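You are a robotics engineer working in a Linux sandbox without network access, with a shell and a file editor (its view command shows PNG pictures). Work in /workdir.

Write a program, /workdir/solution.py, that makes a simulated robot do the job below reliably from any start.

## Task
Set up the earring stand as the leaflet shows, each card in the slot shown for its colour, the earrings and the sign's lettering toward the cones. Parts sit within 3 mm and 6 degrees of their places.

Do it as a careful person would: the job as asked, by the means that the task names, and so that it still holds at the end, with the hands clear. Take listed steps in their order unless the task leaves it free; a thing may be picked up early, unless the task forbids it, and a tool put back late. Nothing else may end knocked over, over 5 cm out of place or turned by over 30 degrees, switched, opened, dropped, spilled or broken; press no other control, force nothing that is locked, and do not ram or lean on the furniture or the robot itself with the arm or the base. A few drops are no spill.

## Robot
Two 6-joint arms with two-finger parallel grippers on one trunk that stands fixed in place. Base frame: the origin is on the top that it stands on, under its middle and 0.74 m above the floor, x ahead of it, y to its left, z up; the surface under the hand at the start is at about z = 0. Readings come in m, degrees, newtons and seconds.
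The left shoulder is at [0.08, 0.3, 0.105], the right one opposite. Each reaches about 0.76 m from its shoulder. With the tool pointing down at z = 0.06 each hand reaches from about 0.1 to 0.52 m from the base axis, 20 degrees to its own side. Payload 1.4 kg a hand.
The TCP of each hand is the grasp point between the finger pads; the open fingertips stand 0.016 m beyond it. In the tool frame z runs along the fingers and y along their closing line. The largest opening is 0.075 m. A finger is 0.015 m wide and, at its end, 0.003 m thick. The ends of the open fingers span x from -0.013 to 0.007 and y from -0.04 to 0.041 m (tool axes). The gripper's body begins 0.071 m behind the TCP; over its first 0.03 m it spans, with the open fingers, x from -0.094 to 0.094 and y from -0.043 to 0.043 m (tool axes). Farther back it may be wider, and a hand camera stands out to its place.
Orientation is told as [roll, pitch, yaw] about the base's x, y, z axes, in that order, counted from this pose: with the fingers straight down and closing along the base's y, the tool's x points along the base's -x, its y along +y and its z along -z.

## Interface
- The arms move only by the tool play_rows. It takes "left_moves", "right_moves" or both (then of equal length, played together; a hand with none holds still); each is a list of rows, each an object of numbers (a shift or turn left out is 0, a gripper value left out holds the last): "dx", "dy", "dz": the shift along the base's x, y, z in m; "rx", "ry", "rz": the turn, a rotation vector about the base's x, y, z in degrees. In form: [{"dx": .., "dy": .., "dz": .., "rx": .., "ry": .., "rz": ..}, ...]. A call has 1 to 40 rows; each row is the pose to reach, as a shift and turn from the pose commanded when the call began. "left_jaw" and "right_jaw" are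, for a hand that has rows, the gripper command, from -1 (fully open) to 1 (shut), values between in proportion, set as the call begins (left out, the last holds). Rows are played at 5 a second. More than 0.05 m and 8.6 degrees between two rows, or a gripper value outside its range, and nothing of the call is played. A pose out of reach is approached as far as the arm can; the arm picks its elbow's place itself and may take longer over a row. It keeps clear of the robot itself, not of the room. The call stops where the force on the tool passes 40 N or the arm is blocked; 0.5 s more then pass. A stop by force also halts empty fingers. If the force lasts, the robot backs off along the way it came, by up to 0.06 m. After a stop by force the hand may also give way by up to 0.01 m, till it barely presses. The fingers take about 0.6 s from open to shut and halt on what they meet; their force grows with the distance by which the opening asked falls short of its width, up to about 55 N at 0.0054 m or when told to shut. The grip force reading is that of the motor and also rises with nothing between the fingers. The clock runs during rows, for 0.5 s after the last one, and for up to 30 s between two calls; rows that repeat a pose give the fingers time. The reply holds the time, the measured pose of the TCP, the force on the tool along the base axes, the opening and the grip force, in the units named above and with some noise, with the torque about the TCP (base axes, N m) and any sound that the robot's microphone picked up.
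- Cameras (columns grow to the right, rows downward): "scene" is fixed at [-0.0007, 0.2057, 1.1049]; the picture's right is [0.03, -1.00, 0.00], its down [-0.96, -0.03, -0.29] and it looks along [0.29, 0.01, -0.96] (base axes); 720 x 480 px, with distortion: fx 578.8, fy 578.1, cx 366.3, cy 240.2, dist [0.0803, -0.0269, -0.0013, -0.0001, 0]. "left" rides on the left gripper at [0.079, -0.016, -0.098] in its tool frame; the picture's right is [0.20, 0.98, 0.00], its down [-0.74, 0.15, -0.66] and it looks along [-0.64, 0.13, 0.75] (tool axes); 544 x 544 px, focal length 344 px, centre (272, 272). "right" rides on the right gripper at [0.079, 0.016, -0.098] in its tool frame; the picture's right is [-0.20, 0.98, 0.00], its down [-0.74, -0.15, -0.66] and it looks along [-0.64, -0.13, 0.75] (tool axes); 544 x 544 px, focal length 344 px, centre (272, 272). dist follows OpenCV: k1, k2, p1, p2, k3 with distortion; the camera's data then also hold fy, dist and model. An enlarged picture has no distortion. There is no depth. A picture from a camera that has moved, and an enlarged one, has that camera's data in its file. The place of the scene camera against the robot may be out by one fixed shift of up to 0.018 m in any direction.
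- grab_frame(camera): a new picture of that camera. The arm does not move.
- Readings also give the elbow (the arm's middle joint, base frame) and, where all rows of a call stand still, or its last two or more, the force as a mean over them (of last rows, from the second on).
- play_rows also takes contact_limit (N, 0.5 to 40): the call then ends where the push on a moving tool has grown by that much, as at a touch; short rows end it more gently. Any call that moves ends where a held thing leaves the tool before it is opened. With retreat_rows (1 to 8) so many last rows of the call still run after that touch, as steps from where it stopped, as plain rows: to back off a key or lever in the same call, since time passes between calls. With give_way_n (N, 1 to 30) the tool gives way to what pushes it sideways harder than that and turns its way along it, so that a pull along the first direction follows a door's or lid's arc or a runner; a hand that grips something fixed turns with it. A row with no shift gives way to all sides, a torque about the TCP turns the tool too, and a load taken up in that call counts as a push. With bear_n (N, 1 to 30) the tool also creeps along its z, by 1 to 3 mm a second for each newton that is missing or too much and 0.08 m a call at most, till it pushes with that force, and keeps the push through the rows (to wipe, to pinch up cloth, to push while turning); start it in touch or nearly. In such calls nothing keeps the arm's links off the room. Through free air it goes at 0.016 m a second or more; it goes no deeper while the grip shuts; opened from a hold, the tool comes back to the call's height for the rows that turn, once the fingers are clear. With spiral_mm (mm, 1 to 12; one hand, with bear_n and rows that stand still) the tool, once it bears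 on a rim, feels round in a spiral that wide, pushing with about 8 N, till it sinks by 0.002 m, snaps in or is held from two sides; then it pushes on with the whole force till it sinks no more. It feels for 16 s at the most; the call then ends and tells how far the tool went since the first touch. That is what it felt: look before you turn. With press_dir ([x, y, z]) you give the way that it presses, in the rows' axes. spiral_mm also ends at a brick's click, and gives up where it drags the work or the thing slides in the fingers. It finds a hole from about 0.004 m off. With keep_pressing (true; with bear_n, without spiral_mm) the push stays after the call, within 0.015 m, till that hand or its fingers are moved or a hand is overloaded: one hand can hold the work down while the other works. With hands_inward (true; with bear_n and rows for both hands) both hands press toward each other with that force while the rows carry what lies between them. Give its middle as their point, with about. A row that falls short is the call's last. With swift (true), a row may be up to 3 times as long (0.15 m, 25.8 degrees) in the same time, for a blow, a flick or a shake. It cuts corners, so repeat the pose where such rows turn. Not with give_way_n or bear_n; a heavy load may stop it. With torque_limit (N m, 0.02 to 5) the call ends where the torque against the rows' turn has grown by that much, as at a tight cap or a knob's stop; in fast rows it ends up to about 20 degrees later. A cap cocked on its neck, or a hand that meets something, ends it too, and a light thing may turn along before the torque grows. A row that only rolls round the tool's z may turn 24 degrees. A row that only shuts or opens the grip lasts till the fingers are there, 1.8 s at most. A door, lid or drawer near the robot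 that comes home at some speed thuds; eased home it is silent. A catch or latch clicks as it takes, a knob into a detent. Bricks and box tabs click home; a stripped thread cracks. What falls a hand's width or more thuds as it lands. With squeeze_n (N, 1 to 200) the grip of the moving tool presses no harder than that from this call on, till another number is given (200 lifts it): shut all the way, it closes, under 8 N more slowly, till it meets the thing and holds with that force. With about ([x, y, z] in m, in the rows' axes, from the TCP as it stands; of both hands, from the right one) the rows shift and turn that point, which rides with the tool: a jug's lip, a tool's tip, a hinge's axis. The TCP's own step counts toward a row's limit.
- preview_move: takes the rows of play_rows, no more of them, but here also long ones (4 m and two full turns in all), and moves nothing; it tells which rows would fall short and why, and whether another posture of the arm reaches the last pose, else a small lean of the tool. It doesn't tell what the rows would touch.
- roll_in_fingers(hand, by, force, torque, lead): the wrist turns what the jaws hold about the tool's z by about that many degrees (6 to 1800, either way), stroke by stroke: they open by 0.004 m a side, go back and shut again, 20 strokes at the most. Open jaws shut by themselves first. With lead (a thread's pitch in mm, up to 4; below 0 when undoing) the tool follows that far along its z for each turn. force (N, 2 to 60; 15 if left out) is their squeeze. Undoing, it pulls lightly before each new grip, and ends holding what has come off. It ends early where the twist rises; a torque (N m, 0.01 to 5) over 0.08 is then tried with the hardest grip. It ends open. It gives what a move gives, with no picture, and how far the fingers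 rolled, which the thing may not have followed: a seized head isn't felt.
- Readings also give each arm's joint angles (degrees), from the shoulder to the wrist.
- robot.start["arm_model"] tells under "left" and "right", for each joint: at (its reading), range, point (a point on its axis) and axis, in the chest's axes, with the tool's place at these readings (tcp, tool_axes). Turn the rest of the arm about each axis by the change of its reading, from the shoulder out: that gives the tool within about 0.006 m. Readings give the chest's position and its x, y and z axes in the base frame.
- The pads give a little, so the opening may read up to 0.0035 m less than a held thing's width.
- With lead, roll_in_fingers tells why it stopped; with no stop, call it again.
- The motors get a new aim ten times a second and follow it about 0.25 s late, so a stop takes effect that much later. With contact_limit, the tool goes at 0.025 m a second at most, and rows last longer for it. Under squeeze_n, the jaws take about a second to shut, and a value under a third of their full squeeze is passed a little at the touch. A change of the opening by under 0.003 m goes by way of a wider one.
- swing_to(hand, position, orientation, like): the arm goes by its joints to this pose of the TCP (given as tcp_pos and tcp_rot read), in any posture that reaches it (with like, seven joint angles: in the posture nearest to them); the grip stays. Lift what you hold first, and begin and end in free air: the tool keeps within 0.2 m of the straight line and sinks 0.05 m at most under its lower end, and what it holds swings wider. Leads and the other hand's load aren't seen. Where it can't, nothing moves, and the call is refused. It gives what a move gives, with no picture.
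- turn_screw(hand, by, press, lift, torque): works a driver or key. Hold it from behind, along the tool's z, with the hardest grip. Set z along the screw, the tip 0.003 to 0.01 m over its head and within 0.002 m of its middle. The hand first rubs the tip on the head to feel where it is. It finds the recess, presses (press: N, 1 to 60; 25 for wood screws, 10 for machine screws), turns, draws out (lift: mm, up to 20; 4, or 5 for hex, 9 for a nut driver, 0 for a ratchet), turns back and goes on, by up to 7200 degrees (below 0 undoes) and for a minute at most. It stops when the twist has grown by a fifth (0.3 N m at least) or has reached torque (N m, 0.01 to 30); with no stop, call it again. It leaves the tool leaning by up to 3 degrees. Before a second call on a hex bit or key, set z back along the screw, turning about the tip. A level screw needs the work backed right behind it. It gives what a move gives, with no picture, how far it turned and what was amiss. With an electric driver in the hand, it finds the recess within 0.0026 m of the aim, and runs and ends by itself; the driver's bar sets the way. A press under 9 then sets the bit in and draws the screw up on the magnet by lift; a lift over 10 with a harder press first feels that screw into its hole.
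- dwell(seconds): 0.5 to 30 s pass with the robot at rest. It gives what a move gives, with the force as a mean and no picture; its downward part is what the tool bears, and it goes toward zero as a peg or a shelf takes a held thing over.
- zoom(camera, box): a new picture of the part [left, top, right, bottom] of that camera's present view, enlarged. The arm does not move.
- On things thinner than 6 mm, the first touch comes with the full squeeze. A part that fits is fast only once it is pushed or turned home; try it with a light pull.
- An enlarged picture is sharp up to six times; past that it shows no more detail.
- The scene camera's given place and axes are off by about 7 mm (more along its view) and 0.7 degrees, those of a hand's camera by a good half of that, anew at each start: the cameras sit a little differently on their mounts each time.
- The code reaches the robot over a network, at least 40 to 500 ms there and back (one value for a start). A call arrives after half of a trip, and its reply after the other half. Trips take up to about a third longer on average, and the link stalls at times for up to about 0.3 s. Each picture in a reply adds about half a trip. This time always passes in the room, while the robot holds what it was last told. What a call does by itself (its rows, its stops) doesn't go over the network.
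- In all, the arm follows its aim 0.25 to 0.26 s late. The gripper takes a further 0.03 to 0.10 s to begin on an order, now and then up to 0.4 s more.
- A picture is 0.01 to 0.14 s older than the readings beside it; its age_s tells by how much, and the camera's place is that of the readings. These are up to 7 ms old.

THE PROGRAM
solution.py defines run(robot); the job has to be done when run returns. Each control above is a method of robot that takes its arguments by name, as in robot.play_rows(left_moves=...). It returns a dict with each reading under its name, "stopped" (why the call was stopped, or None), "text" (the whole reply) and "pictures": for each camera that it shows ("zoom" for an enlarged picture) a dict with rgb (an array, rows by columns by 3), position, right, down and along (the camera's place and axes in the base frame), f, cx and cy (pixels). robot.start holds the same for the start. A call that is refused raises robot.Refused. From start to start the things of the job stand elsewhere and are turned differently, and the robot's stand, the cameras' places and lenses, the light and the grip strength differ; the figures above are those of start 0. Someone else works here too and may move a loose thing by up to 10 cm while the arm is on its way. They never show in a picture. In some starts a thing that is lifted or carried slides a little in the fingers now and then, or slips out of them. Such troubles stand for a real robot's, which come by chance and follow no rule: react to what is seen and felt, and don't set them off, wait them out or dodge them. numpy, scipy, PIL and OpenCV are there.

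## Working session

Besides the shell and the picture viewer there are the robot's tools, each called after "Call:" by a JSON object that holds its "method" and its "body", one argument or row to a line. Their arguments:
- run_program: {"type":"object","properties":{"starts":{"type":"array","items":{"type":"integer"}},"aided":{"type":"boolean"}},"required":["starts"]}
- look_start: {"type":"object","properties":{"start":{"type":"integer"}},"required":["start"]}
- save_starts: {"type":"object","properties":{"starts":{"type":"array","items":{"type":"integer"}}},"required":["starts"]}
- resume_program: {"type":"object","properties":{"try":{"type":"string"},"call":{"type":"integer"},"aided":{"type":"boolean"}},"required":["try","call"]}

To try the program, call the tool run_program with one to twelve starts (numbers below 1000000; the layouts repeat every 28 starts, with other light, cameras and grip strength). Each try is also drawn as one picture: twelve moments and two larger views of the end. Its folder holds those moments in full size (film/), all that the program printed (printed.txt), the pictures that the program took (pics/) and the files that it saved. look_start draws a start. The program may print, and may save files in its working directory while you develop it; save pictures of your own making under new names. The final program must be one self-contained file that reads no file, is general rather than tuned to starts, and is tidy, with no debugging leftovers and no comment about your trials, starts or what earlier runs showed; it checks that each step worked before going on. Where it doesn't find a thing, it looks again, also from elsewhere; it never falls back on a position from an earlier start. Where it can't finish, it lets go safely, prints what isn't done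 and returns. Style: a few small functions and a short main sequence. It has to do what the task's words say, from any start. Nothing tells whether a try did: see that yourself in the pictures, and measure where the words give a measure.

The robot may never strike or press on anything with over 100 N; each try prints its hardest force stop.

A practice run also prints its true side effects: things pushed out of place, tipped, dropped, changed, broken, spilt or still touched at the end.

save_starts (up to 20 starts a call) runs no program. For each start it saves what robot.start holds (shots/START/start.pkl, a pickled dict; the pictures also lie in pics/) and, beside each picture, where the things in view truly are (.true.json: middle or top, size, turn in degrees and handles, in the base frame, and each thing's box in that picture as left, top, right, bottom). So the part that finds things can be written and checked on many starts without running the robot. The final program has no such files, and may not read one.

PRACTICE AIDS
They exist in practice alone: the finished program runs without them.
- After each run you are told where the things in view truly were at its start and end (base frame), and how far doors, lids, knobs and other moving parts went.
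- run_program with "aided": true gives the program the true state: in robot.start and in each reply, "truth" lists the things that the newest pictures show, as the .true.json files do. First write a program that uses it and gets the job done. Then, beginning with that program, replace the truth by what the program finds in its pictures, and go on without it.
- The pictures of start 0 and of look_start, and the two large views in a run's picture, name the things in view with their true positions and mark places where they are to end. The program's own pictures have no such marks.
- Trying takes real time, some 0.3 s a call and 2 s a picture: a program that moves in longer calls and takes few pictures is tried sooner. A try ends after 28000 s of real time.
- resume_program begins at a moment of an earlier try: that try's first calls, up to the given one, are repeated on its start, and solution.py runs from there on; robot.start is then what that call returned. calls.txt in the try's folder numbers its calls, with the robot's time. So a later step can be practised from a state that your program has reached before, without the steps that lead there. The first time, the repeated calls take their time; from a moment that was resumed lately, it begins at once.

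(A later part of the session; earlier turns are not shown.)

```bash
cd /workdir/src; cat p4_vision.py p2_kit.py
```

```text
# ---------------------------------------------------------------- seeing

Edges = namedtuple("Edges", "points pixels normals owners")
Guess = namedtuple("Guess", "pose spread score", defaults=[1])
GOOD_MATCH = 0.6


class View:
    """A picture, with the camera that took it and the things that may show in it."""

    def __init__(self, picture, camera, things, arms):
        self.image, self.camera = picture["rgb"].astype(np.float32), camera
        self.f, self.centre = picture["f"], np.array([picture["cx"], picture["cy"]]) - 0.5
        self.size, self.things, self.arms = np.array(self.image.shape[1::-1]), things, arms

    def project(self, points):
        return self.f * points[..., :2] / np.maximum(points[..., 2:], 1e-3) + self.centre

    def rays(self, pixels):
        return np.c_[(pixels - self.centre) / self.f, np.ones(len(pixels))]

    def inside(self, pixels, rim=0):
        return ((pixels >= rim) & (pixels < self.size - 1 - rim)).all(-1)

    def eye(self):
        return self.camera.pose()[:3, 3]

    def blocked(self, points, berth=0.0):
        """Which points of the room the arms hide."""
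        hidden = np.zeros(len(points), bool)
        for arm in self.arms:
            middles, radii = arm.spheres()
            k = radii > (0.035 if arm is self.camera.parent else 0.008)
            hidden |= behind(self.eye(), middles[k], radii[k] + berth, points)
        return hidden

    def scene(self):
        """Each thing that has a place, with its pose in the camera's axes."""
        back = inv(self.camera.pose())
        return {thing: back @ thing.pose() for thing in self.things if thing.found()}

    def render(self, scene, pixels):
        """The depth, colour and surface normal to expect at these pixels."""
        rays = self.rays(pixels)
        depth, colour, normal = np.full(len(rays), np.inf), np.full(rays.shape, np.nan), np.zeros(rays.shape)
        for thing, T in scene.items():
            far, face = thing.shape.cast(-T[:3, 3] @ T[:3, :3], rays @ T[:3, :3])
            k = far < depth
            depth[k], colour[k] = far[k], thing.shape.colours[face[k]]
            normal[k] = thing.shape.planes[face[k], :3] @ T[:3, :3].T
        return depth, colour, normal


def sample(image, pixels):
    flat = np.resize(pixels.astype(np.float32), (pixels.size // 2048 + 1, 1024, 2))
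    values = cv2.remap(image, flat, None, cv2.INTER_LINEAR, borderMode=cv2.BORDER_REPLICATE)
    return values.reshape((-1,) + image.shape[2:])[:pixels.size // 2].reshape(pixels.shape[:-1] + image.shape[2:])


def behind(eye, middles, radii, points):
    """Which points of the room these spheres hide from the eye."""
    far = norm(points - eye, axis=1)[:, None]
    along = (points - eye) @ (middles - eye).T / far
    aside = ((middles - eye) ** 2).sum(1) - along ** 2
    return ((aside < radii ** 2) & (along > 0) & (along < far)).any(1)


def outline(view, scene, things, step=7):
    """Points on those edges of the things that should show in the picture."""
    points, directions, owners = [], [], []
    for index, thing in enumerate(things):
        T, edges = scene[thing], thing.shape.edges
        first, second = [((inv(T)[:3, 3] - edges[:, 0]) * edges[:, k]).sum(1) > 0 for k in (2, 3)]
        edges = edges[np.where((edges[:, 2] * edges[:, 3]).sum(1) < 0.8, first | second, first != second)]
        a, b = apply(T, edges[:, 0]), apply(T, edges[:, 1])
        counts = (3 * norm(b - a, axis=1) * view.f / np.maximum((a + b)[:, 2] / 2, 0.1) / step).astype(int) + 1
        k = np.repeat(np.arange(len(counts)), counts)
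        share = (np.arange(len(k)) - (np.cumsum(counts) - counts)[k] + 0.5) / counts[k]
        points.append(a[k] + share[:, None] * (b - a)[k])
        directions.append((b - a)[k] / counts[k, None])
        owners.append(np.full(len(k), index))
    P, D, owners = np.vstack(points), np.vstack(directions), np.concatenate(owners)
    normals = (D[:, :2] * P[:, 2:] - P[:, :2] * D[:, 2:])[:, ::-1] * [1, -1]
    lengths = norm(normals, axis=1) + 1e-12
    run = np.cumsum(view.f * lengths / np.maximum(P[:, 2], 0.02) ** 2) // step
    edges = Edges(P, view.project(P), normals / lengths[:, None], owners)
    edges = some(edges, (P[:, 2] > 0.02) & view.inside(edges.pixels, 3) & (np.diff(run, prepend=0) > 0))
    depth, colour, normal = [np.split(v, 2) for v in view.render(scene, astride(edges, 0.05))]
    with np.errstate(invalid="ignore"):
        crease = (abs(depth[0] - depth[1]) > MM) | ((normal[0] * normal[1]).sum(1) < 0.8)
    alike = (colour[0] == colour[1]).all(1)
    front = (crease | ~alike) & (abs(np.minimum(*depth) - edges.points[:, 2]) < MM)
    edges, alike = some(edges, front), alike[front]
    alone = np.equal(*np.split(view.render(scene, astride(edges, 3))[1], 2)).all(1)
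    return some(edges, (alone | ~alike) & ~view.blocked(apply(view.camera.pose(), edges.points), 0.003))


def some(edges, which):
    return Edges(*[column[which] for column in edges])


def astride(edges, pixels):
    return np.vstack([edges.pixels + pixels * edges.normals, edges.pixels - pixels * edges.normals])


def stress_hue(logs):
    return logs @ np.float32(2 * np.eye(3) - 1 / 3)


def contrast(view, scene, edges, pixels):
    """The step in log colour to expect across each edge point, whatever the shading; what is unknown counts as grey."""
    a, b = np.split(np.log(view.render(scene, astride(edges, pixels))[1] + 15), 2)
    hue = np.nan_to_num(a - a.mean(1, keepdims=True)) - np.nan_to_num(b - b.mean(1, keepdims=True))
    light = np.nan_to_num((a - b).mean(1, keepdims=True))
    return 2 * hue + light - np.clip(light, -0.25, 0.25)


def sensitivity(view, things, edges, root):
    """How each edge point moves and turns, and its edge shifts in the picture, with the belief's modes."""
    back, own = adjoint(inv(view.camera.pose())), view.camera.motion()
    motion = np.array([back @ (thing.motion() - own) @ root for thing in things])[edges.owners]
    P = edges.points
    across = np.c_[edges.normals, -(edges.normals * P[:, :2]).sum(1) / P[:, 2]] * view.f / P[:, 2:]
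    return motion, np.einsum("nk,nkm->nm", np.c_[across, np.cross(P, across)], motion)


def agreement(seen, expected):
    """How well steps in log colour agree with the expected ones, from about 0 to 1."""
    size = norm(expected, axis=-1)
    sure = np.clip(size / 0.5 - 0.3, 0, 1)
    strength = np.sqrt(np.einsum("...k,...k", seen, seen))
    along = np.einsum("...nk,nk->...n", seen, (expected / (size[:, None] + 1e-9)).astype(np.float32))
    return sure * np.maximum(along, -0.05) / (strength + 0.15 + 0.2 * size) + (1 - sure) * 0.4 * strength / (strength + 0.2)


def coarse_fit(view, scene, things, edges, root):
    """The mix of the belief's modes that lays the edges best on the picture, by annealed random search."""
    edges = some(edges, rng.permutation(len(edges.points))[:240])
    motion, slopes = sensitivity(view, things, edges, root)
    variances, modes = np.linalg.eigh(slopes.T @ slopes / len(slopes))
    spread, modes = np.sqrt(abs(variances[::-1])), modes.T[::-1]
    if spread[0] < 0.8:
        return np.zeros(root.shape[1])
    count = min(9, (spread > 0.4).sum())
    spread, modes = spread[:count], modes[:count]
    motion = np.moveaxis(motion @ modes.T, -1, 0)
    moves = (motion[..., :3] + np.cross(motion[..., 3:], edges.points)).astype(np.float32)
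    turns, points = motion[..., 3:].astype(np.float32), edges.points.astype(np.float32)
    width = np.clip(norm(spread) / 3, 1.5, 9)
    trials = rng.normal(size=(int(np.clip(40 * norm(spread) ** 1.5, 300, 2500)), count))
    trials[0] = 0
    while True:
        expected = contrast(view, scene, edges, width)
        image = stress_hue(np.log(cv2.GaussianBlur(view.image, (0, 0), 0.4 * width) + 15))
        for _ in range(2):
            move, turn = [np.tensordot(trials.astype(np.float32), part, 1) for part in (moves, turns)]
            pixels = view.project(points + move + np.cross(turn, move) / 2)
            steps = sample(image, pixels + width * edges.normals) - sample(image, pixels - width * edges.normals)
            score = np.where(view.inside(pixels), agreement(steps, expected), 0.15).mean(1) - 0.003 * (trials ** 2).sum(1)
            best = trials[np.argsort(-score)[:30]]
            noise = rng.normal(size=(400, count)) / np.sqrt(2 + (spread / (0.7 * width)) ** 2)
            trials = np.vstack([best, best[(rng.random(400) ** 2 * 30).astype(int)] + noise])
        if width <= 1.5:
            return best[0] @ modes
        width = max(1.5, width * 0.6)


def measure(view, edges, expected, reach):
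    """How far from each edge point, along its normal, the picture has such an edge, and how plainly."""
    places = np.arange(-reach - 1.5, reach + 1.6, 0.5)
    line = edges.pixels + places[:, None, None] * edges.normals
    profile = sum(sample(view.image, line + aside * edges.normals[:, ::-1] * [1, -1]) for aside in range(-3, 4, 2)) / 4
    steps, places = stress_hue((profile[4:] - profile[:-4]) / (profile.mean(0) + 15)), places[2:-2]
    size, strength = norm(expected, axis=1), norm(steps, axis=2)
    cosine = np.einsum("tnk,nk->tn", steps, expected) / (size * strength + 1e-9)
    steps = strength * np.where(size > 0.35, np.clip(4 * cosine, 0, 1), 1)
    peaks = np.where((steps[1:-1] >= steps[2:]) & (steps[1:-1] > steps[:-2]), steps[1:-1], 0)
    k = (peaks * np.exp(-(places[1:-1, None] / reach) ** 2)).argmax(0)
    each = np.arange(len(k))
    a, b, c = steps[k, each], steps[k + 1, each], steps[k + 2, each]
    weights = np.clip((peaks[k, each] - 0.04) / 0.2, 0, 1)
    return np.where(weights > 0, places[k + 1] + 0.25 * (c - a) / np.maximum(2 * b - a - c, 1e-6), 0), weights


def align(view, things, search=True):
    """Corrects the belief by the things' edges. Tells of each thing that should show how well it matched."""
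    belief = view.camera.belief
    before, root, scene = belief.x.copy(), belief.root(), view.scene()
    edges, step = outline(view, scene, things), 7
    if len(edges.points) < 60:
        edges, step = outline(view, scene, things, 3), 3
    if len(edges.points) < 10:
        return {}
    mix = coarse_fit(view, scene, things, edges, root) if search else np.zeros(root.shape[1])
    for reach in (3, 2):
        belief.x = before + root @ mix
        scene = view.scene()
        edges = outline(view, scene, things, step)
        if len(edges.points) < 10:
            belief.x = before
            return {}
        expected = contrast(view, scene, edges, 1.5)
        offsets, weights = measure(view, edges, expected, reach)
        slopes = sensitivity(view, things, edges, root)[1]
        offsets += slopes @ mix
        counts = np.bincount(edges.owners, minlength=len(things))
        trust = weights / (0.3 + (0.25 * MM * view.f / edges.points[:, 2]) ** 2) / (7 / step + counts[edges.owners] / 60)
        for width in (2, 1.2, 0.8, 0.6):
            weighted = slopes.T * trust / (1 + ((offsets - slopes @ mix) / width) ** 2) ** 2
            mix = np.linalg.solve(weighted @ slopes + np.eye(len(mix)), weighted @ offsets)
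    plain = np.clip(norm(expected, axis=1) / 0.6, 0.15, 1)
    tolerance = np.maximum(1, 0.4 * MM * view.f / edges.points[:, 2])
    found = (weights > 0.2) & (abs(offsets - slopes @ mix) < tolerance)
    due, met = [np.bincount(edges.owners, w, len(things)) for w in (plain, plain * found)]
    match = met / (due + 1e-9)
    enough = due + counts / 2 >= 10
    weighted = weighted * ((match > GOOD_MATCH) & enough)[edges.owners]
    gain = inv(weighted @ slopes + np.eye(len(mix)))
    belief.x, belief.cov = before + root @ gain @ weighted @ offsets, root @ gain @ root.T
    return {thing: match[i] for i, thing in enumerate(things) if enough[i]}


def tone(logs):
    """Log colours weighted so that hue counts much and shade little."""
    return logs @ (3 * np.eye(3) - 2.6 / 3)


def clues(view, colour):
    """For every other pixel: the place that it shows, whether a thing could rest there, how far its colour leans from
    the expected toward this one, and the edges that nothing known explains (as vectors of twice their angle)."""
    logs = np.log(cv2.GaussianBlur(view.image, (0, 0), 0.9) + 15)
    down, across = [part[::2, ::2] for part in np.gradient(stress_hue(logs), axis=(0, 1))]
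    edges = np.dstack([(across ** 2 - down ** 2).sum(2), 2 * (across * down).sum(2)]) / ((across ** 2 + down ** 2).sum(2, keepdims=True) + 0.002)
    size, seen = edges.shape[:2], logs[::2, ::2].reshape(-1, 3)
    pixels = np.indices(size).reshape(2, -1)[::-1].T * 2.0
    depth, expected, normals = view.render(view.scene(), pixels)
    places = apply(view.camera.pose(), view.rays(pixels) * depth.clip(0, 9)[:, None])
    plain = ~np.isnan(expected[:, 0]) & ~view.blocked(places) & np.isin(expected[:, 0], [c[0] for c in (GREY, SLATE, BEECH, TEAK, WALNUT)])
    level = plain & in_reach(places) & (normals @ view.camera.pose()[2, :3] > 0.9) & (places[:, 2] < 0.03)
    known = cv2.morphologyEx(np.nan_to_num(expected[:, 0]).reshape(size), cv2.MORPH_GRADIENT, np.ones((5, 5))) > 0
    share, expected = np.zeros(len(pixels), np.float32), np.log(expected + 15)
    for usual in np.unique(expected[level], axis=0):
        k, step = (expected == usual).all(1) & plain, tone(np.log(np.add(colour, 15)) - usual)
        off = tone(seen[k] - np.median(seen[k & level], axis=0))
        along = off @ step / (step @ step + 0.05)
        share[k] = along * np.exp(-(norm(off - along[:, None] * step, axis=1) / 0.7) ** 2)
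    return places, level, share.reshape(size).clip(-2, 2), np.float32(edges * (plain.reshape(size) & ~known)[..., None])


def in_reach(points):
    return (abs(points[..., :2] - [0.33, 0.1]) < [0.33, 0.65]).all(-1)


def rim(shape, berth):
    """Points on a shape's outer edges, the normals of their faces, and points that far along, inside and outside."""
    a, b, first, second = np.moveaxis(shape.edges, 1, 0)
    run = np.cumsum(norm(b - a, axis=1) * norm(first - second, axis=1).clip(0.6, None))
    k = np.searchsorted(run, np.linspace(0, run[-1], 400, endpoint=False))
    points, normals = a[k] + (np.arange(400)[:, None] * 0.618 % 1) * (b - a)[k], np.array([first[k], second[k]])
    along = berth * (b - a)[k] / norm((b - a)[k], axis=1, keepdims=True)
    out = berth * normals.sum(0) / (1 + (normals[0] * normals[1]).sum(1, keepdims=True))
    k = np.flatnonzero((shape.distance(points + out / 9) > berth / 10) & (shape.distance(points + 2 * normals[0] * berth) > berth))
    k = k[::len(k) // 100 + 1]
    return normals[:, k], np.float32([points, points + along, points - out, points + out])[:, k]


def rim_scores(view, shape, poses, berth, share, edges):
    """How well the shape's outline at each pose lies on edges, with its colour inside and another outside."""
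    normals, points = rim(shape, berth)
    T = np.float32(inv(view.camera.pose()) @ poses)
    eyes = -np.einsum("nji,nj->ni", T[:, :3, :3], T[:, :3, 3])
    rows, columns = np.nonzero(np.not_equal(*[eyes @ normal.T > (points[0] * normal).sum(1) for normal in normals]))
    on, along, inner, outer = [np.float32(view.project(apply(T, each)[rows, columns])) / 2 + 1 for each in points]
    blur = max(0.8, 0.25 * berth * view.f / np.median(T[:, 2, 3]))
    field = np.pad(cv2.GaussianBlur(edges, (0, 0), blur) * (0.5 + blur), ((1, 1), (1, 1), (0, 0)))
    (dx, dy), seen = (along - on).T, sample(field, on)
    lying = (seen[:, 0] * (dy ** 2 - dx ** 2) - 2 * seen[:, 1] * dx * dy) / (dx ** 2 + dy ** 2 + 1e-9)
    inner, outer = [sample(np.pad(share, 1), each) for each in (inner, outer)]
    scores = np.tanh(2 * lying) + 0.5 * np.tanh(4 * (inner - outer)) + 0.25 * inner.clip(0, 0.7)
    return np.bincount(rows, scores, len(poses)) / (np.bincount(rows, minlength=len(poses)) + 1)


def hunt(view, thing, count=5):
    """Guesses at where the thing rests, from unexpected edges and colours in the picture."""
    shape, (places, level, share, edges) = thing.shape, clues(view, thing.shape.colour)
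    eye, sizes, k = view.eye(), shape.high - shape.low, np.flatnonzero(level)
    if len(k) < 100:
        return []
    busy = cv2.GaussianBlur(norm(edges, axis=2), (0, 0), min(40, 0.15 * np.median(sizes) * view.f / np.median(norm(places[k] - eye, axis=1))))
    odds = (busy * (0.3 + share.clip(0, 0.7))).ravel()[k].astype(float) ** 1.5 + 1e-9
    k, ways = rng.choice(k, 20000, p=odds / odds.sum()), rng.integers(len(thing.rests), size=20000)
    rests = np.array([rest.pose for rest in thing.rests]) @ shift(*shape.middle)
    heights = np.where(places[k, 2] < 0.004, 0, places[k, 2]) + rests[ways, 2, 3]
    rests[:, :3, 3] = 0
    middles = places[k] + (eye - places[k]) * ((heights - places[k, 2]) / (eye[2] - places[k, 2]))[:, None]
    trials = np.c_[middles, rng.uniform(*thing.headings, len(k)), ways]

    def centred(trials):
        return shift(*trials[:, :3].T) @ rot("z", trials[:, 3].clip(*thing.headings)) @ rests[trials[:, 4].astype(int)]

    for berth in np.median(sizes) * np.array([0.2, 0.15, 0.12, 0.1]) / (1 + np.median(sizes) / 0.3):
        poses = centred(trials)
        scores = rim_scores(view, shape, poses @ shift(*-shape.middle), berth, share, edges)
        order, best, end = np.argsort(-scores), [], np.diag(sizes / 2)[[sizes.argmax()]]
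        ends = apply(poses, end)[:, 0]
        while len(order) and len(best) < 5 * count:
            best.append(order[0])
            apart = (abs(apply(inv(poses[order[0]]), ends[order]) - end) / (sizes + 0.01)).max(1)
            order = order[(apart > 0.25) | (trials[order, 4] != trials[order[0], 4])]
        guesses = [Guess(poses[i] @ shift(*-shape.middle), thing.rests[int(trials[i, 4])].spread, scores[i]) for i in best]
        trials = np.repeat(trials[best], 100, axis=0)
        noise = rng.normal(size=(len(trials), 4)) * rng.random((len(trials), 1)) * (np.arange(len(trials)) % 100 > 0)[:, None]
        trials[:, [0, 1, 3]] += noise[:, :3] * berth * [1.5, 1.5, 3 / sizes.max() / RAD]
        trials[:, :2] += centred(trials)[:, :2, sizes.argmax()] * noise[:, 3:] * sizes.max() / 8
    return [guess for guess in guesses if guess.score > 0.3 and not overlaps(view, thing, guess.pose)][:count]


def overlaps(view, thing, pose):
    """Whether the thing at that pose would share its room with another."""
    def within(a, T, b):
        return np.mean(b.distance(apply(T, a.middle + 0.7 * (a.grid - a.middle))) < 0) > 0.15

    others = [other for other in view.things if other.found() and thing not in (other, other.parent) and other.shape.colour]
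    return any(within(thing.shape, inv(other.pose()) @ pose, other.shape) or within(other.shape, inv(pose) @ other.pose(), thing.shape)
               for other in others)


def lay(thing, pose, spread):
    """Puts a thing at a pose in the room, with doubt about its middle."""
    pivot = shift(*apply(pose, thing.shape.middle[None])[0])
    return thing.put(None, pivot, np.array(spread), inv(pivot) @ pose)


def shown(view, thing):
    """The share of a thing that is in the picture and not behind an arm."""
    points = apply(thing.pose(), thing.shape.grid)
    local = apply(inv(view.camera.pose()), points)
    return np.mean(view.inside(view.project(local)) & (local[:, 2] > 0.02) & ~view.blocked(points))


def best_fit(view, thing, guesses):
    """The guess that matches the picture best, refined and scored anew. The belief stays as it was."""
    belief, fits = thing.belief, [Guess(None, None, 0)]
    kept = (*belief.saved(), thing.parent, thing.pivot, thing.rest, thing.eyes)
    for pose, spread, score in guesses:
        belief.x, belief.cov = kept[0].copy(), 0 * kept[1]
        match = align(view, [lay(thing, pose, spread)]).get(thing, 0)
        if not overlaps(view, thing, thing.pose()):
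            fits.append(Guess(thing.pose(), spread, match * min(1, 0.4 + 0.7 * shown(view, thing)) * min(1, 0.6 + 0.5 * score)))
    belief.x, belief.cov, thing.parent, thing.pivot, thing.rest, thing.eyes = kept
    return max(fits, key=lambda fit: fit.score)


def spot(view, things, guesses=()):
    """Places those of the things that show in the picture, the plainest first, and returns them."""
    placed, left = [], list(things)
    while left:
        sorts = {thing.shape: thing for thing in left}.values()
        fits = [(best_fit(view, thing, [*guesses, *hunt(view, thing)]), thing) for thing in sorts]
        for fit, thing in sorted(fits, key=lambda pair: -pair[0].score):
            if fit.score > GOOD_MATCH and not overlaps(view, thing, fit.pose):
                align(view, [lay(thing, fit.pose, (60, 60, *fit.spread[2:5], 15 * bool(fit.spread[5])))], search=False)
                thing.eyes = [view.eye()]
                placed.append(thing)
        shapes = [thing.shape for thing in sorts if thing in placed]
        left = [thing for thing in left if thing.shape in shapes and thing not in placed]
    return placed


def turned_about(thing):
    middle = shift(*thing.shape.middle)
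    return middle @ rot("z", 180) @ inv(middle)


def face_right(view, thing):
    """Turns a thing about in the belief if it matches the picture better that way."""
    scores = [best_fit(view, thing, [Guess(thing.pose() @ turn, (3, 3, 1, 0.5, 0.5, 1))]).score for turn in (EYE, turned_about(thing))]
    if scores[1] > max(scores[0] + 0.1, 0.8):
        thing.rest = thing.rest @ turned_about(thing)
        thing.doubt((3, 3, 0, 0, 0, 1))


def mark_score(view, marks, pose):
    """How plainly the marks of a part at that pose stand out from the face around them; 0 if they can't show."""
    points, on = apply(pose, np.vstack([marks.on, marks.off]) * MM), np.arange(len(marks.on) + len(marks.off)) < len(marks.on)
    local, sight = apply(inv(view.camera.pose()), points), view.eye() - points.mean(0)
    pixels = view.project(local)
    k = view.inside(pixels) & ~view.blocked(points) & (view.render(view.scene(), pixels)[0] > local[:, 2] - 0.015)
    if sight @ pose[:3, :3] @ marks.facing < 0.55 * norm(sight) or min(k[on].mean(), k[~on].mean()) < 0.4:
        return 0
    logs = stress_hue(np.log(sample(view.image, pixels) + 15))
    odd = norm(logs - np.median(logs[k & ~on], axis=0), axis=1).clip(0, 1)
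    return odd[k & on].mean() - odd[k & ~on].mean() - 0.15

# ---------------------------------------------------------------- the kit

SLATE, OAK, BEECH, WALNUT = (70, 75, 82), (215, 175, 115), (235, 195, 135), (125, 88, 72)
TEAK, NAVY, BRASS, CHALK = (175, 122, 82), (45, 50, 75), (200, 160, 50), (225, 222, 212)
GREY, BLACK, SHADE, PAPER = (145, 150, 160), (55, 55, 55), (18, 15, 13), (245, 242, 232)
CARD_COLOURS = {"yellow": (218, 175, 46), "blue": (48, 80, 140), "orange": (200, 98, 40), "black": (44, 42, 40),
                "red": (160, 46, 42), "white": (235, 232, 222), "green": (54, 102, 55), "pink": (218, 140, 165)}
ALL = (-999, 999)
CARD_X, SIDE_X, PEG_X = (-84, -28, 28, 84), (-120, 120), (-56, 56)
TOP, FOOT = 2.5, 2.7


def sheet(corners, proud):
    """A patch of the leaflet, which leans back."""
    return [(x, 0.4856 * up + back - proud, FOOT + 0.8742 * up) for x, up in corners for back in (0, 1)]


PLINTH = Shape((SLATE, [box(span(0, 280), span(0, 184), (FOOT, 22))]),
               (SHADE, [slot(x, 20, 7.4, 91.4, 22) for x in SIDE_X]),
               (BRASS, [lathe([(3, 22), (3, 36)], x, -66, 12) for x in PEG_X]))
SIDE = Shape((OAK, carve((span(0, 6), span(0, 122), (0, 185)),
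                         (ALL, (-61, 35.3), (90, 185)), (ALL, (-61, -14.5), (40, 185)),
                         (ALL, span(10, 23.4), (82, 185)), (ALL, span(-38, 23.4), (32, 185)),
                         (ALL, span(48, 5.4), (165.5, 185))) + [box(span(0, 6), span(-2.5, 90), (-15, 0))]))
RAIL = Shape((WALNUT, carve((span(0, 270), span(0, 22), (0, 26)), *[(span(x, 7.4), ALL, (0, 7)) for x in SIDE_X])),
             (SHADE, [slot(x, 0, 51.4, 4.8, 26) for x in CARD_X]))
SIGN = Shape((NAVY, carve((span(0, 270), span(0, 4), (0, 48)), *[(span(x, 7.4), ALL, (0, 8)) for x in SIDE_X])))
CONE = Shape((CHALK, [lathe([(14, 0), (14, 15), (4, 54)], sides=20)]))
CARDS = {name: Shape((colour, [box(span(0, 48), span(0, 1.5), (0, 64))]),
                     (None, [np.vstack([box(span(x, 8), (-8, -0.75), (17, 34)), box(span(x, 2), (-3, -0.75), [46])])
                             for x in (-10, 10)]))
         for name, colour in CARD_COLOURS.items()}
PART_BOARD = Shape((BEECH, [box(span(0, 290), span(0, 260), (FOOT, 9))]),
                   (TEAK, [box(span(0, 280), span(109, 28), (9, 27))]
                    + [box(span(0, 140), span(y, 9.5), (9, 21.5)) for y in (31.75, 46.25)]))
CARD_BOARD = Shape((BEECH, [box(span(0, 260), span(0, 260), (FOOT, 9))]),
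                   (TEAK, [box(span(0, 241), span(y, 22), (9, 23)) for y in (-5, 75)]))
LEAFLET = Shape((PAPER, [sheet([(-210.5, 0), (210.5, 0), (210.5, 300.6), (-210.5, 300.6)], 0)]),
                (BLACK, [sheet([(49.5, 12), (154, 12), (154, 80), (49.5, 80)], 0.2),
                         sheet([(-197, 216.7), (-177, 236.7), (-106, 224.7), (-106, 221), (-121, 197), (-197, 212.7)], 0.2)]),
                (None, [[(x, y, z) for x in (-170, 170) for y, z in ((5, FOOT), (140, 245), (140, FOOT))]]))
TABLE = Shape((GREY, [box((-300, 1000), (-1200, 1200), (-30, TOP))]))
```

```bash
cd /workdir/src; cat p3_world.py p7_act.py debug.py drops.py overlay.py
```

```text
# ---------------------------------------------------------------- what is known

class Belief:
    """The small errors of all poses, with their covariance."""

    def __init__(self):
        self.x, self.cov = np.zeros(0), np.zeros((0, 0))

    def add(self, spread):
        self.x = np.r_[self.x, np.zeros(len(spread))]
        self.cov = block_diag(self.cov, np.diag(np.square(spread)))
        return slice(len(self.x) - len(spread), len(self.x))

    def fade(self, block, keep, spread):
        """Keeps a share of what is known about a block, and adds new doubt to it."""
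        self.x[block] *= keep
        self.cov[block] *= keep
        self.cov[:, block] *= keep
        self.cov[block, block] += np.diag(np.square(spread))

    def saved(self):
        return self.x.copy(), self.cov.copy()

    def root(self):
        values, vectors = np.linalg.eigh(self.cov)
        return (vectors * np.sqrt(abs(values)))[:, values > 1e-12]


class Thing:
    """Something whose pose is known, more or less, against a parent: another thing, an arm or the room."""

    def __init__(self, belief, name, shape=None):
        self.belief, self.name, self.shape = belief, name, shape
        self.block = belief.add(np.zeros(6))
        self.parent = self.pivot = self.rest = None
        self.eyes = []

    def put(self, parent, pivot, spread, rest=EYE):
        """Its pose becomes parent, pivot, an error of that spread, rest."""
        self.parent, self.pivot, self.rest, self.eyes = parent, pivot, rest, []
        self.belief.fade(self.block, 0, spread * UNITS)
        return self

    def doubt(self, spread):
        self.belief.fade(self.block, 1, spread * UNITS)

    def found(self):
        return self.pivot is not None and (not isinstance(self.parent, Thing) or self.parent.found())

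    def middle(self):
        return apply(self.pose(), self.shape.middle[None])[0]

    def frame(self):
        return (self.parent.pose() if self.parent else EYE) @ self.pivot

    def pose(self):
        return self.frame() @ twist(self.belief.x[self.block]) @ self.rest

    def motion(self):
        """How the thing moves in the room with each of the belief's errors."""
        M = self.parent.motion() if self.parent else np.zeros((6, len(self.belief.x)))
        M[:, self.block] += adjoint(self.frame() @ shift(*self.belief.x[self.block][:3]))
        return M


DOWN = np.diag([-1.0, 1, -1, 1])
UPPER_ARM, FOREARM, WRIST, TOOL = 0.264, 0.2523, 0.074, shift(0.044, 0, 0.1662)
JOINT_AXES = (2, 1, 1, 1, 0, 2)
JOINT_LOW, JOINT_HIGH = np.array([-148, -88, 2, -88, -88, -118]), np.array([148, 118, 175, 88, 88, 118])
MASSES = ((1, (0, 0, 0.13), 1.3), (2, (0.13, 0, 0), 0.9), (3, (0, 0, -0.04), 0.7), (5, (0, 0, -0.07), 0.9))
USUAL_SAG, PLAY, FULL_OPENING = np.array([0, 0.1, 0.1, 0.5, 0.6, 0.3]), 0.1, 0.075
BLADE = ((15.3, -5, 6.2, 2.5), (-13, -27.1, 7.1, 7), (-51, -54.4, 8.3, 21.5))


def finger_shape(sign):
    cuts = [box((back, front), (0, sign * thick), [z]) for z, back, front, thick in BLADE]
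    return Shape((BLACK, [np.vstack(cuts[:2]), np.vstack(cuts[1:])]),
                 (None, [box((-97, 10), (-sign * 4, sign * 27), (-46, -88)), box((-97, 10), (0, -sign * 42), (-55, -88))]))


def hand_spheres(side):
    """Rows of x, y, z, radius and the share of the opening by which each moves, in the tool's axes."""
    blade = ((14.5, -7, 3), (10, -11, 3.6), (5, -16, 4.2), (-1, -21, 5), (-8, -27, 6), (-16, -34, 8.5),
             (-25, -45, 12.5), (-36, -60, 17), (-48, -90, 23), (-60, -96, 25))
    fingers = [(x, sign * t / 2, z, t / 2, sign * 500) for sign in (1, -1) for z, back, t in blade
               for x in np.linspace(back + t / 2, 7 - t / 2, int((7 - back - t) / max(t, 9)) + 2)]
    body = [(x, y, -78, 15, 0) for x in np.linspace(-83, -4, 4) for y in np.linspace(-32, 32, 4)]
    camera = [(88, -16 * side, -107, 22, 0)] + [(x, -side * (x + 44) / 8, x / 9 - 121, 9, 0) for x in range(-5, 75, 13)]
    motor = [(-80, 0, -98, 19, 0)] + [(-44, 0, z, 34, 0) for z in (-105, -135, -166)]
    return np.array(fingers + body + camera + motor) * MM


LINK_SPHERES = ((0, (-20, 0, -60), 52), (0, (0, 0, 0), 55), (1, (0, 0, 70), 40), (1, (0, 0, 125), 40),
                (1, (0, 0, 185), 42), (2, (0, 0, 0), 58), (2, (55, 0, 25), 52), (2, (110, 0, 14), 40),
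                (2, (160, 0, 9), 40), (2, (210, 0, 4), 40), (3, (0, 0, 0), 48), (3, (45, 0, -45), 38), (3, (60, 0, -74), 38))


def joint_frames(side, q):
    """The frames after each of the six joints of an ideal arm, and that of its tool."""
    steps = (shift(0.06, 0.3 * side, 0.105) @ rot("z", q[..., 0]), shift(0.02) @ rot("y", q[..., 1]),
             shift(z=UPPER_ARM) @ rot("y", q[..., 2] - 103.76), shift(FOREARM) @ rot("y", q[..., 3] - 76.24),
             shift(z=-WRIST) @ rot("x", q[..., 4]), rot("z", q[..., 5]), DOWN @ TOOL)
    frames = [steps[0]]
    for step in steps[1:]:
        frames.append(frames[-1] @ step)
    return frames


def joint_angles(side, T):
    """The joint angles of an ideal arm for tool poses T; NaN where it can't reach."""
    wrist = (T @ inv(TOOL))[..., :3, 3] - [0.06, 0.3 * side, 0.105]
    heading = np.arctan2(wrist[..., 1], wrist[..., 0]) / RAD
    M = rot("z", -heading) @ T @ DOWN
    pitch = np.arctan2(M[..., 0, 2], M[..., 2, 2])
    out = np.hypot(wrist[..., 0], wrist[..., 1]) - 0.02 + WRIST * np.sin(pitch)
    up = wrist[..., 2] + WRIST * np.cos(pitch)
    cos = (out ** 2 + up ** 2 - UPPER_ARM ** 2 - FOREARM ** 2) / (2 * UPPER_ARM * FOREARM)
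    bend = np.arccos(np.where(abs(cos) <= 1, cos, np.nan))
    shoulder = (np.arctan2(out, up) - np.arctan2(FOREARM * np.sin(bend), UPPER_ARM + FOREARM * np.cos(bend))) / RAD
    elbow = bend / RAD + 13.76
    return np.stack([heading, shoulder, elbow, pitch / RAD + 180 - shoulder - elbow,
                     -np.arcsin(np.clip(M[..., 1, 2], -1, 1)) / RAD, np.arctan2(M[..., 1, 0], M[..., 1, 1]) / RAD], -1)


def joint_room(q):
    """How many degrees each posture keeps from the joints' ends."""
    return np.nan_to_num(np.minimum(q - JOINT_LOW, JOINT_HIGH - q).min(-1), nan=-99)


def wrist_reach(q):
    """How far the wrist stands out from the first joint's axis; near that axis the arm can't follow a pose."""
    upper, fore, hand = np.moveaxis(np.cumsum(q[..., 1:4], -1) * RAD, -1, 0)
    return 0.02 + UPPER_ARM * np.sin(upper) + FOREARM * np.sin(fore - 13.76 * RAD) + WRIST * np.sin(hand)


def weight_torques(side, q):
    frames = joint_frames(side, q)
    torques = np.zeros(q.shape)
    for link, place, mass in MASSES:
        point = (frames[link] @ np.r_[place, 1])[..., :3]
        for joint, F in enumerate(frames[:link + 1]):
            lever, axis = point - F[..., :3, 3], F[..., :3, JOINT_AXES[joint]]
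            torques[..., joint] += 9.81 * mass * (lever[..., 0] * axis[..., 1] - lever[..., 1] * axis[..., 0])
    return torques


def camera_pose(picture):
    T = shift(*picture["position"])
    T[:3, :3] = Rotation.from_matrix(np.transpose([picture[k] for k in ("right", "down", "along")])).as_matrix()
    return T


class Arm:
    """An arm as its motors read it (q), and what is known of the errors of these readings."""

    def __init__(self, belief, name, start):
        self.belief, self.name, self.side = belief, name, 1 if name == "left" else -1
        self.base = Thing(belief, name).put(None, shift(0.06, 0.3 * self.side, 0), (7, 7, 4, 0.7, 0.7, 0.7),
                                            shift(-0.06, -0.3 * self.side, 0))
        self.zero = belief.add(np.array([1, 1, 1.5, 2, 2, 2]) * RAD)
        self.sag = belief.add(np.array([0, 0.1, 0.1, 0.4, 0.4, 0.4]) * RAD)
        self.play = belief.add(np.full(6, 0.1 * RAD))
        self.wander = belief.add(np.full(6, 0.1 * RAD))
        self.fingers = [Thing(belief, "finger", finger_shape(sign)).put(self, EYE, np.zeros(6)) for sign in (1, -1)]
        self.hand = hand_spheres(self.side)
        self.q, self.slack, self.load, self.width = None, np.zeros(6), None, 0
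        self.friction, self.bias, self.barred = np.array([0.2, 0.25, 0.25, 0.2, 0.2, 0.1]), np.zeros(6), []
        self.read(start)
        self.aim = self.reading
        self.camera = Thing(belief, name).put(self, inv(self.reading) @ camera_pose(start["pictures"][name]),
                                              (2.5, 3, 5, 0.3, 0.3, 0.3))

    def read(self, reply):
        roll, pitch, yaw = reply[self.name + "_tcp_rot"]
        self.reading = shift(*reply[self.name + "_tcp_pos"]) @ rot("z", yaw) @ rot("y", pitch) @ rot("x", roll) @ DOWN
        self.opening = reply[self.name + "_opening"]
        for sign, finger in zip((1, -1), self.fingers):
            finger.pivot = shift(y=sign * self.opening / 2)
        q = joint_angles(self.side, self.reading)
        moved = q - (q if self.q is None else self.q)
        keep = np.exp(-norm(moved) / 25)
        self.belief.fade(self.wander, keep, np.full(6, 0.1 * RAD * np.sqrt(1 - keep ** 2)))
        self.q, self.slack = q, np.clip(self.slack + moved / PLAY, -1, 1)
        self.torques, self.memo = weight_torques(self.side, q), (None, None)

    def errors(self, torques):
        """By how many degrees the joints truly lie off their readings."""
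        x = self.belief.x / RAD
        return x[self.zero] + (USUAL_SAG + x[self.sag]) * torques + x[self.play] * self.slack + x[self.wander]

    def frames(self, q=None):
        """The true frames of joints and tool at readings q, or now."""
        if q is not None:
            return list(self.base.pose() @ joint_frames(self.side, q + self.errors(weight_torques(self.side, q))))
        if self.memo[0] != self.belief.x.tobytes():
            self.memo = self.belief.x.tobytes(), self.frames(self.q)
        return self.memo[1]

    def pose(self):
        return self.frames()[-1]

    def solve(self, T):
        """The readings at which the tool truly is at poses T."""
        q = joint_angles(self.side, inv(self.base.pose()) @ T)
        return q - self.errors(weight_torques(self.side, q - self.errors(self.torques)))

    def motion(self):
        M = self.base.motion()
        turns = np.transpose([adjoint(F)[:, 3 + axis] for F, axis in zip(self.frames(), JOINT_AXES)])
        M[:, self.zero] = M[:, self.wander] = turns
        M[:, self.sag], M[:, self.play] = turns * self.torques, turns * self.slack
        return M

    def hand_points(self, opening):
        return self.hand[:, :3] + np.multiply.outer(opening, self.hand[:, 4:] * [0, 1, 0])

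    def spheres(self, q=None, opening=None, load=None):
        """Middles and radii of spheres that cover the links, the hand and a load of points in the tool's axes."""
        frames, load = self.frames(q), np.zeros((0, 3)) if load is None else load
        middles = [apply(frames[link], np.array([place]) * MM) for link, place, _ in LINK_SPHERES]
        middles += [apply(frames[-1], points) for points in (self.hand_points(self.opening if opening is None else opening), load)]
        return np.concatenate(middles, -2), np.r_[[radius * MM for *_, radius in LINK_SPHERES], self.hand[:, 3], np.zeros(len(load))]

# ---------------------------------------------------------------- moving

def lose_load(arm):
    part = arm.load
    arm.load, part.last, part.pivot, part.parent = None, part.middle(), None, None


def play(bench, arm, poses, **options):
    """Sends the tool through these poses, given as the motors would read them."""
    while poses:
        rows = change(arm.aim, np.array(poses[:40])) / [1, 1, 1, RAD, RAD, RAD]
        rows = rows[np.logical_and.accumulate(norm(rows[:, 3:], axis=1) < 150)]
        moves = [dict(zip(("dx", "dy", "dz", "rx", "ry", "rz"), map(float, row))) for row in rows]
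        try:
            reply = bench.robot.play_rows(**{arm.name + "_moves": moves}, **options)
        except bench.robot.Refused as refusal:
            raise Trouble(f"a move was refused: {refusal}")
        for each in bench.arms:
            each.read(reply)
        arm.aim, poses = poses[len(rows) - 1], poses[len(rows):]
        short = "out of reach" in reply["text"]
        if short or reply["stopped"]:
            arm.aim = arm.reading
            arm.barred += [arm.q] * short
            if arm.load and arm.load.parent is arm and "left the tool" in (reply["stopped"] or ""):
                lose_load(arm)
            raise Trouble(f"the {arm.name} arm was stopped: {reply['stopped'] or 'out of reach'}")


def drive(bench, arm, postures, touching=False):
    """Goes through postures, leading each joint by as much as its friction has been found to hold it back."""
    lean, commands = np.zeros(6), []
    if joint_room(postures).min() < -1.5:
        raise Trouble("the goal is out of reach")
    for before, posture in zip([arm.q, *postures], postures):
        lean = np.clip(lean + (posture - before) / 0.12, -1, 1)
        commands.append(posture + arm.bias + arm.friction * lean)
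    poses = list(joint_frames(arm.side, np.array(commands))[-1])
    play(bench, arm, line(arm.aim, poses[0], 0.04) + poses[1:])
    if not touching and arm.q[2] < 140:
        short = np.clip(postures[-1] - arm.q, -0.7, 0.7)
        arm.bias += 0.3 * short
        arm.friction = np.clip(arm.friction + 0.1 * short * lean, 0.05, 0.8)


def set_jaws(bench, arm, opening, **options):
    play(bench, arm, [arm.aim], **{arm.name + "_jaw": float(np.clip(1 - 2 * opening / FULL_OPENING, -1, 1))}, **options)


def follow(bench, arm, path, gaps):
    """Goes along a path of postures, slowly at its ends and where it is narrow."""
    lengths = norm(np.diff(path, axis=0) * JOINT_REACH, axis=1) + 1e-6
    run = np.cumsum(lengths)
    stride = np.clip(np.r_[0.008, gaps[1:-1], 0.008], 0.006, 0.04)[1:]
    stride = (stride + 0.35 * abs(run[:, None] - run)).min(1).clip(None, 0.01 + 0.5 * run)
    tools = joint_frames(arm.side, path)[-1]
    steps = change(tools[:-1], tools[1:])
    effort = np.maximum.reduce([lengths / stride, norm(steps[:, :3], axis=1) / 0.04, norm(steps[:, 3:], axis=1) / (7 * RAD)])
    clock = np.r_[0, np.cumsum(effort)]
    ticks = np.linspace(0, clock[-1], int(clock[-1]) + 2)[1:]
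    drive(bench, arm, np.transpose([np.interp(ticks, clock, joint) for joint in path.T]))


def line(A, B, stride):
    step = change(A, B)
    count = int(max(norm(step[:3]) / stride, norm(step[3:]) / min(5 * stride, 8 * RAD))) + 1
    return [changed(A, step * (i + 1) / count) for i in range(count)]


def travel(bench, arm, goal, short=0.0):
    """Goes to a posture by a free way, or stops that much short of it."""
    if joint_room(goal) < 0:
        raise NoWay("the goal is out of reach")
    path, gaps = find_path(bench, arm, goal)
    k = norm((path - goal) * JOINT_REACH, axis=1) >= short
    count = np.flatnonzero(k)[-1] + 1 if k.any() else 0
    if count > 1:
        follow(bench, arm, path[:count], gaps[:count])


def glide(bench, arm, T, touching=False):
    """Moves the tool slowly and straight to pose T."""
    drive(bench, arm, arm.solve(np.array(line(arm.pose(), T, 0.006))), touching)


def off_by(A, B, points):
    return apply(A, points) - apply(B, points)


def settle(bench, arm, T, points, within, tries=4):
    """Corrects until these points of the tool are within so much of where pose T has them."""
    for _ in range(tries):
        error = norm(off_by(arm.pose(), T, points) * [1, 1, 0.4], axis=1).max()
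        if error < within:
            break
        glide(bench, arm, T)
    return norm(off_by(arm.pose(), T, points), axis=1).max()


def step_back(bench, arm):
    """Takes the hand a little way from what it is near."""
    clearance = gauge(bench, arm, load_points(arm))
    path = exits(clearance, arm, arm.q)[0].path
    if len(path) > 1:
        follow(bench, arm, path, clearance(path))


def park(bench, arm, points=None, goal=None):
    """Folds the arm up: so that the scene camera sees these points, or else far from the stand and the other arm's goal."""
    q = np.array([[arm.side * heading, *fold, 0, 0] for heading in range(-60, 91, 15)
                  for fold in ((-70, 150, 20), (-25, 85, 70), (0, 60, 70))], float)
    middles, radii = arm.spheres(q)
    costs = abs(q[:, 0]) / 2000 + (q[:, 1] + 70) / 450 - 0.15 * (norm(q - arm.q, axis=1) < 10)
    costs -= 20 * gauge(bench, arm, load_points(arm), bench.arms[:2 * (points is None)])(q)
    if points is None:
        other = bench.other(arm)
        others, widths = other.spheres(np.array([other.q, other.q if goal is None else goal]))
        gaps = np.array([(cdist(each[2:], others.reshape(-1, 3)) - radii[2:, None] - np.tile(widths, 2)).min() for each in middles])
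        costs += 50 * (0.06 - gaps).clip(0, None) + (q[:, 0] * arm.side < -30)
        costs -= norm(middles[:, LINKS, :2] - bench.plinth.pose()[:2, 3], axis=1).clip(0, 0.5)
    else:
        costs += [2 * behind(bench.camera.pose()[:3, 3], each, radii + 0.01, points).mean() for each in middles]
    for posture in q[np.argsort(costs)[:3]]:
        try:
            return travel(bench, arm, posture) if norm(posture - arm.q) > 10 else None
        except NoWay:
            continue

# ================= DEBUG
import pickle, time, traceback
np.set_printoptions(precision=1, suppress=True, linewidth=200)
DBG = dict(n=0, goal=None, views=[], t0=time.time(), calls=0)
LOG = open('log.txt', 'w')
def log(*a): __import__('builtins').print('[%d|%.0f|%.0f]' % (DBG['calls'], time.time() - DBG['t0'], time.process_time()), *a, flush=True, file=LOG)
def _wrap(name, before=None, after=None):
    f = globals()[name]
    def g(*a, **k):
        if before: before(*a, **k)
        r = f(*a, **k)
        if after: after(r, *a, **k)
        return r
    globals()[name] = g
def _rel(b):
    if not DBG['goal']: return ''
    part, seat, turn = DBG['goal']
    S = seat_pose(b, part, seat); X = inv(S) @ part.pose() @ inv(turn)
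    return 'rel %s' % (change(EYE, X) / UNITS)
def _obs(m, b, view, *wanted):
    DBG['n'] += 1; DBG['calls'] += 1
    cv2.imwrite('ov%03d.jpg' % DBG['n'], overlay(view, [t for t in b.placed() if t is not b.table]), [1, 88])
    DBG['views'].append(dict(n=DBG['n'], png=cv2.imencode('.jpg', view.image.astype(np.uint8), [1, 96])[1], f=view.f, c=view.centre, T=view.camera.pose(), cam=view.camera.name,
        things=[(t.name, t.pose(), t.parent.name if t.parent else None) for t in view.things if t.found()], spheres=[a.spheres() for a in b.arms]))
    log('  ov%d' % DBG['n'], view.camera.name, ' '.join('%s%s%.0f' % ('*' * (t in wanted), t.name[:4], x * 100) for t, x in m.items()), _rel(b))
_wrap('observe', after=_obs)
_drive = drive
def drive(b, arm, postures, touching=False):
    try: _drive(b, arm, postures, touching)
    finally:
        r = DBG['reply']; T = joint_frames(arm.side, postures[-1])[-1]
        log('    ', arm.name[0], len(postures), traceback.extract_stack()[-2].name, 'err', change(T, arm.reading)[:3] / MM, 'F', r[arm.name + '_wrist_force'], 'op %.1f' % (arm.opening * 1e3), _rel(b), r['stopped'] or '', *[l for l in r['text'].split('\n') if not any(l.startswith(k) for k in ('time', 'left_', 'right_', 'chest', 'left joints', 'right joints'))])
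def _sj(r, b, arm, o, **k): log('     jaws', arm.name[0], '%.1f -> %.1f' % (o * 1e3, arm.opening * 1e3), DBG['reply'][arm.name + '_gripper_force'])
_wrap('set_jaws', after=_sj)
_read = Arm.read
def _rd(self, reply): DBG['reply'] = reply; DBG['calls'] += self.side > 0 and self.q is not None; _read(self, reply)
Arm.read = _rd
def _ins(b, part, seat, turn): DBG['goal'] = part, seat, turn; log('INSERT', part.name)
_wrap('insert', before=_ins)
def _tk(b, part, arm, grip): DBG['goal'] = None; log('fric', arm.friction * 10, 'bias', arm.bias * 10); log('TAKE', part.name, arm.name, 'at', grip.pose[:3, 3] * 1e3, 'z', grip.pose[:3, 2], 'x', grip.pose[:3, 0])
_wrap('take', before=_tk)

def _vt(t):
    T = t.pose(); return '%s yaw %.0f up %.2f' % (t.middle() * 1e3, np.degrees(np.arctan2(T[1, 0], T[0, 0])), T[2, 2])
_spot = spot
def spot(view, things, guesses=()):
    r = _spot(view, things, guesses); log('   spotted', *[t.name + ' ' + _vt(t) for t in r]); return r
_wrap('best_fit', after=lambda r, v, t, g: log('     fit', t.name, '%.2f' % r.score))
_wrap('assign', after=lambda r, c: log('   assign', r))
_wrap('inspect', after=lambda r, b, t, *a: log('   inspected', t.name, r, _vt(t)))
_wrap('sort_cards', after=lambda r, b: log('CARDS', [c for c in sorted(b.cards, key=lambda c: (b.cards[c].pivot[1, 3], b.cards[c].pivot[0, 3]))]))
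_wrap('plan_route', after=lambda r, b, p, s: log('ROUTE', p.name, r[0] and [x.arm.name for x in r[0]], '%.1f' % r[2]))
def _rec(b, p): DBG['goal'] = None; log('RECOVER', p.name, [(f.name, f.lineno) for f in traceback.extract_tb(__import__('sys').exc_info()[2])][-6:])
_wrap('recover', before=_rec)
_print = print
def print(*a, **k):
    _print(*a, **k)
    if 'file' not in k: log('PRINT', *a)
def _sv(r, b):
    for t in [b.plinth] + b.rails + b.cones: log('FOUND', t.name, _vt(t))
    log('SURVEYED')
    if globals().get('ONLY_SURVEY'): raise Trouble('survey only')
_wrap('survey', after=_sv)
_run = run
def run(robot):
    try: _run(robot)
    except Exception: log(traceback.format_exc()); _print(traceback.format_exc()[-600:])
    pickle.dump(DBG['views'], open('views.pkl', 'wb'))
_wrap('mark_score', after=lambda r, *a: log('     mark %.2f' % r))
_wrap('relocate', before=lambda b, t: (DBG.update(watch=t.name), log('RELOCATE', t.name)))
_wrap('review', before=lambda b: log('REVIEW'))
class _Spy:
    def __init__(s, r): s.r = r
    def __getattr__(s, k):
        f = getattr(s.r, k)
        if k not in ('grab_frame', 'zoom'): return f
        def g(**a):
            r = f(**a); T = r.get('truth') or []; T = T['things'] if isinstance(T, dict) else T
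            for t in T:
                if DBG.get('watch') and all(w in t['name'] for w in DBG['watch'].split()):
                    line = ' '.join(str(t.get(k)) for k in ('name', 'centre', 'yaw', 'tilt', 'foot_top_z'))
                    if line not in DBG.setdefault('told', set()) and t['centre'][2] < .2: DBG['told'].add(line); log('      TRUTH', line)
            return r
        return g
_run2 = run
def run(robot): _run2(_Spy(robot))

# ================= DROP TESTS
import random
DROP = dict(plan={}, rnd=None, name=None)
ODDS = dict(side=0.12, rail=0.15, card=0.4, sign=0.6, cone=0.3)
_follow = follow
def follow(b, arm, path, gaps):
    part = arm.load
    if part and part.parent is arm and len(path) > 12:
        if not DROP['rnd']: DROP['rnd'] = random.Random(int(b.plinth.pose()[0, 3] * 1e6))
        if part not in DROP['plan']:
            DROP['plan'][part] = 1
            if DROP['rnd'].random() < ODDS[part.name.split()[-1]]:
                n = DROP['rnd'].randint(3, len(path) - 1)
                _follow(b, arm, path[:n], gaps[:n])
                log('DROP', part.name, 'at', part.middle() * 1e3, n, len(path)); DROP['name'] = part.name
                set_jaws(b, arm, min(0.075, arm.opening + 0.02)); set_jaws(b, arm, 0)
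                lose_load(arm); raise Trouble('test drop')
    return _follow(b, arm, path, gaps)
def carry_out(b, step):
    step = list(step)
    for _ in range(len(step) + 22):
        opts = open_options(b, step)
        if not opts: return
        c = choose(b, opts); bad = False
        try: mount(b, *c)
        except FAULTS as t: print('Trying again:', repr(t)); bad = isinstance(t, NotFound)
        c[0].tries = getattr(c[0], 'tries', 0) + 1
        if not c[0].seat and (bad or c[0].tries > 6):
            print('SKIPPED', c[0].name); step = [s for s in step if s[0] is not c[0]]
            for a in b.arms:
                if a.load: put_aside(b, a)
            if c[0].name in ('side', 'rail'): raise Trouble('structure')
def review(b, _r=review):
    parts = b.parts; b.parts = [p for p in parts if p.seat]; log('REVIEW'); _r(b); b.parts = parts; return True
def overlay(view, things, s=1.5):
    im = cv2.resize((255 * (view.image[..., ::-1] / 255.) ** 0.7).astype(np.uint8), None, fx=s, fy=s, interpolation=cv2.INTER_CUBIC)
    scene = view.scene(); things = [t for t in things if t in scene]
    e = outline(view, scene, things, 5)
    if len(e.points):
        r, w = measure(view, e, contrast(view, scene, e, 1.5), 2)
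        for u, a, b in zip(e.pixels, r, w):
            cv2.circle(im, tuple(int(x) for x in ((u + 0.5) * s - 0.5) * 16), 16, (0, 255, 0) if b > 0.2 and abs(a) < 1 else (0, 0, 255), -1, cv2.LINE_AA, 4)
    return im
```

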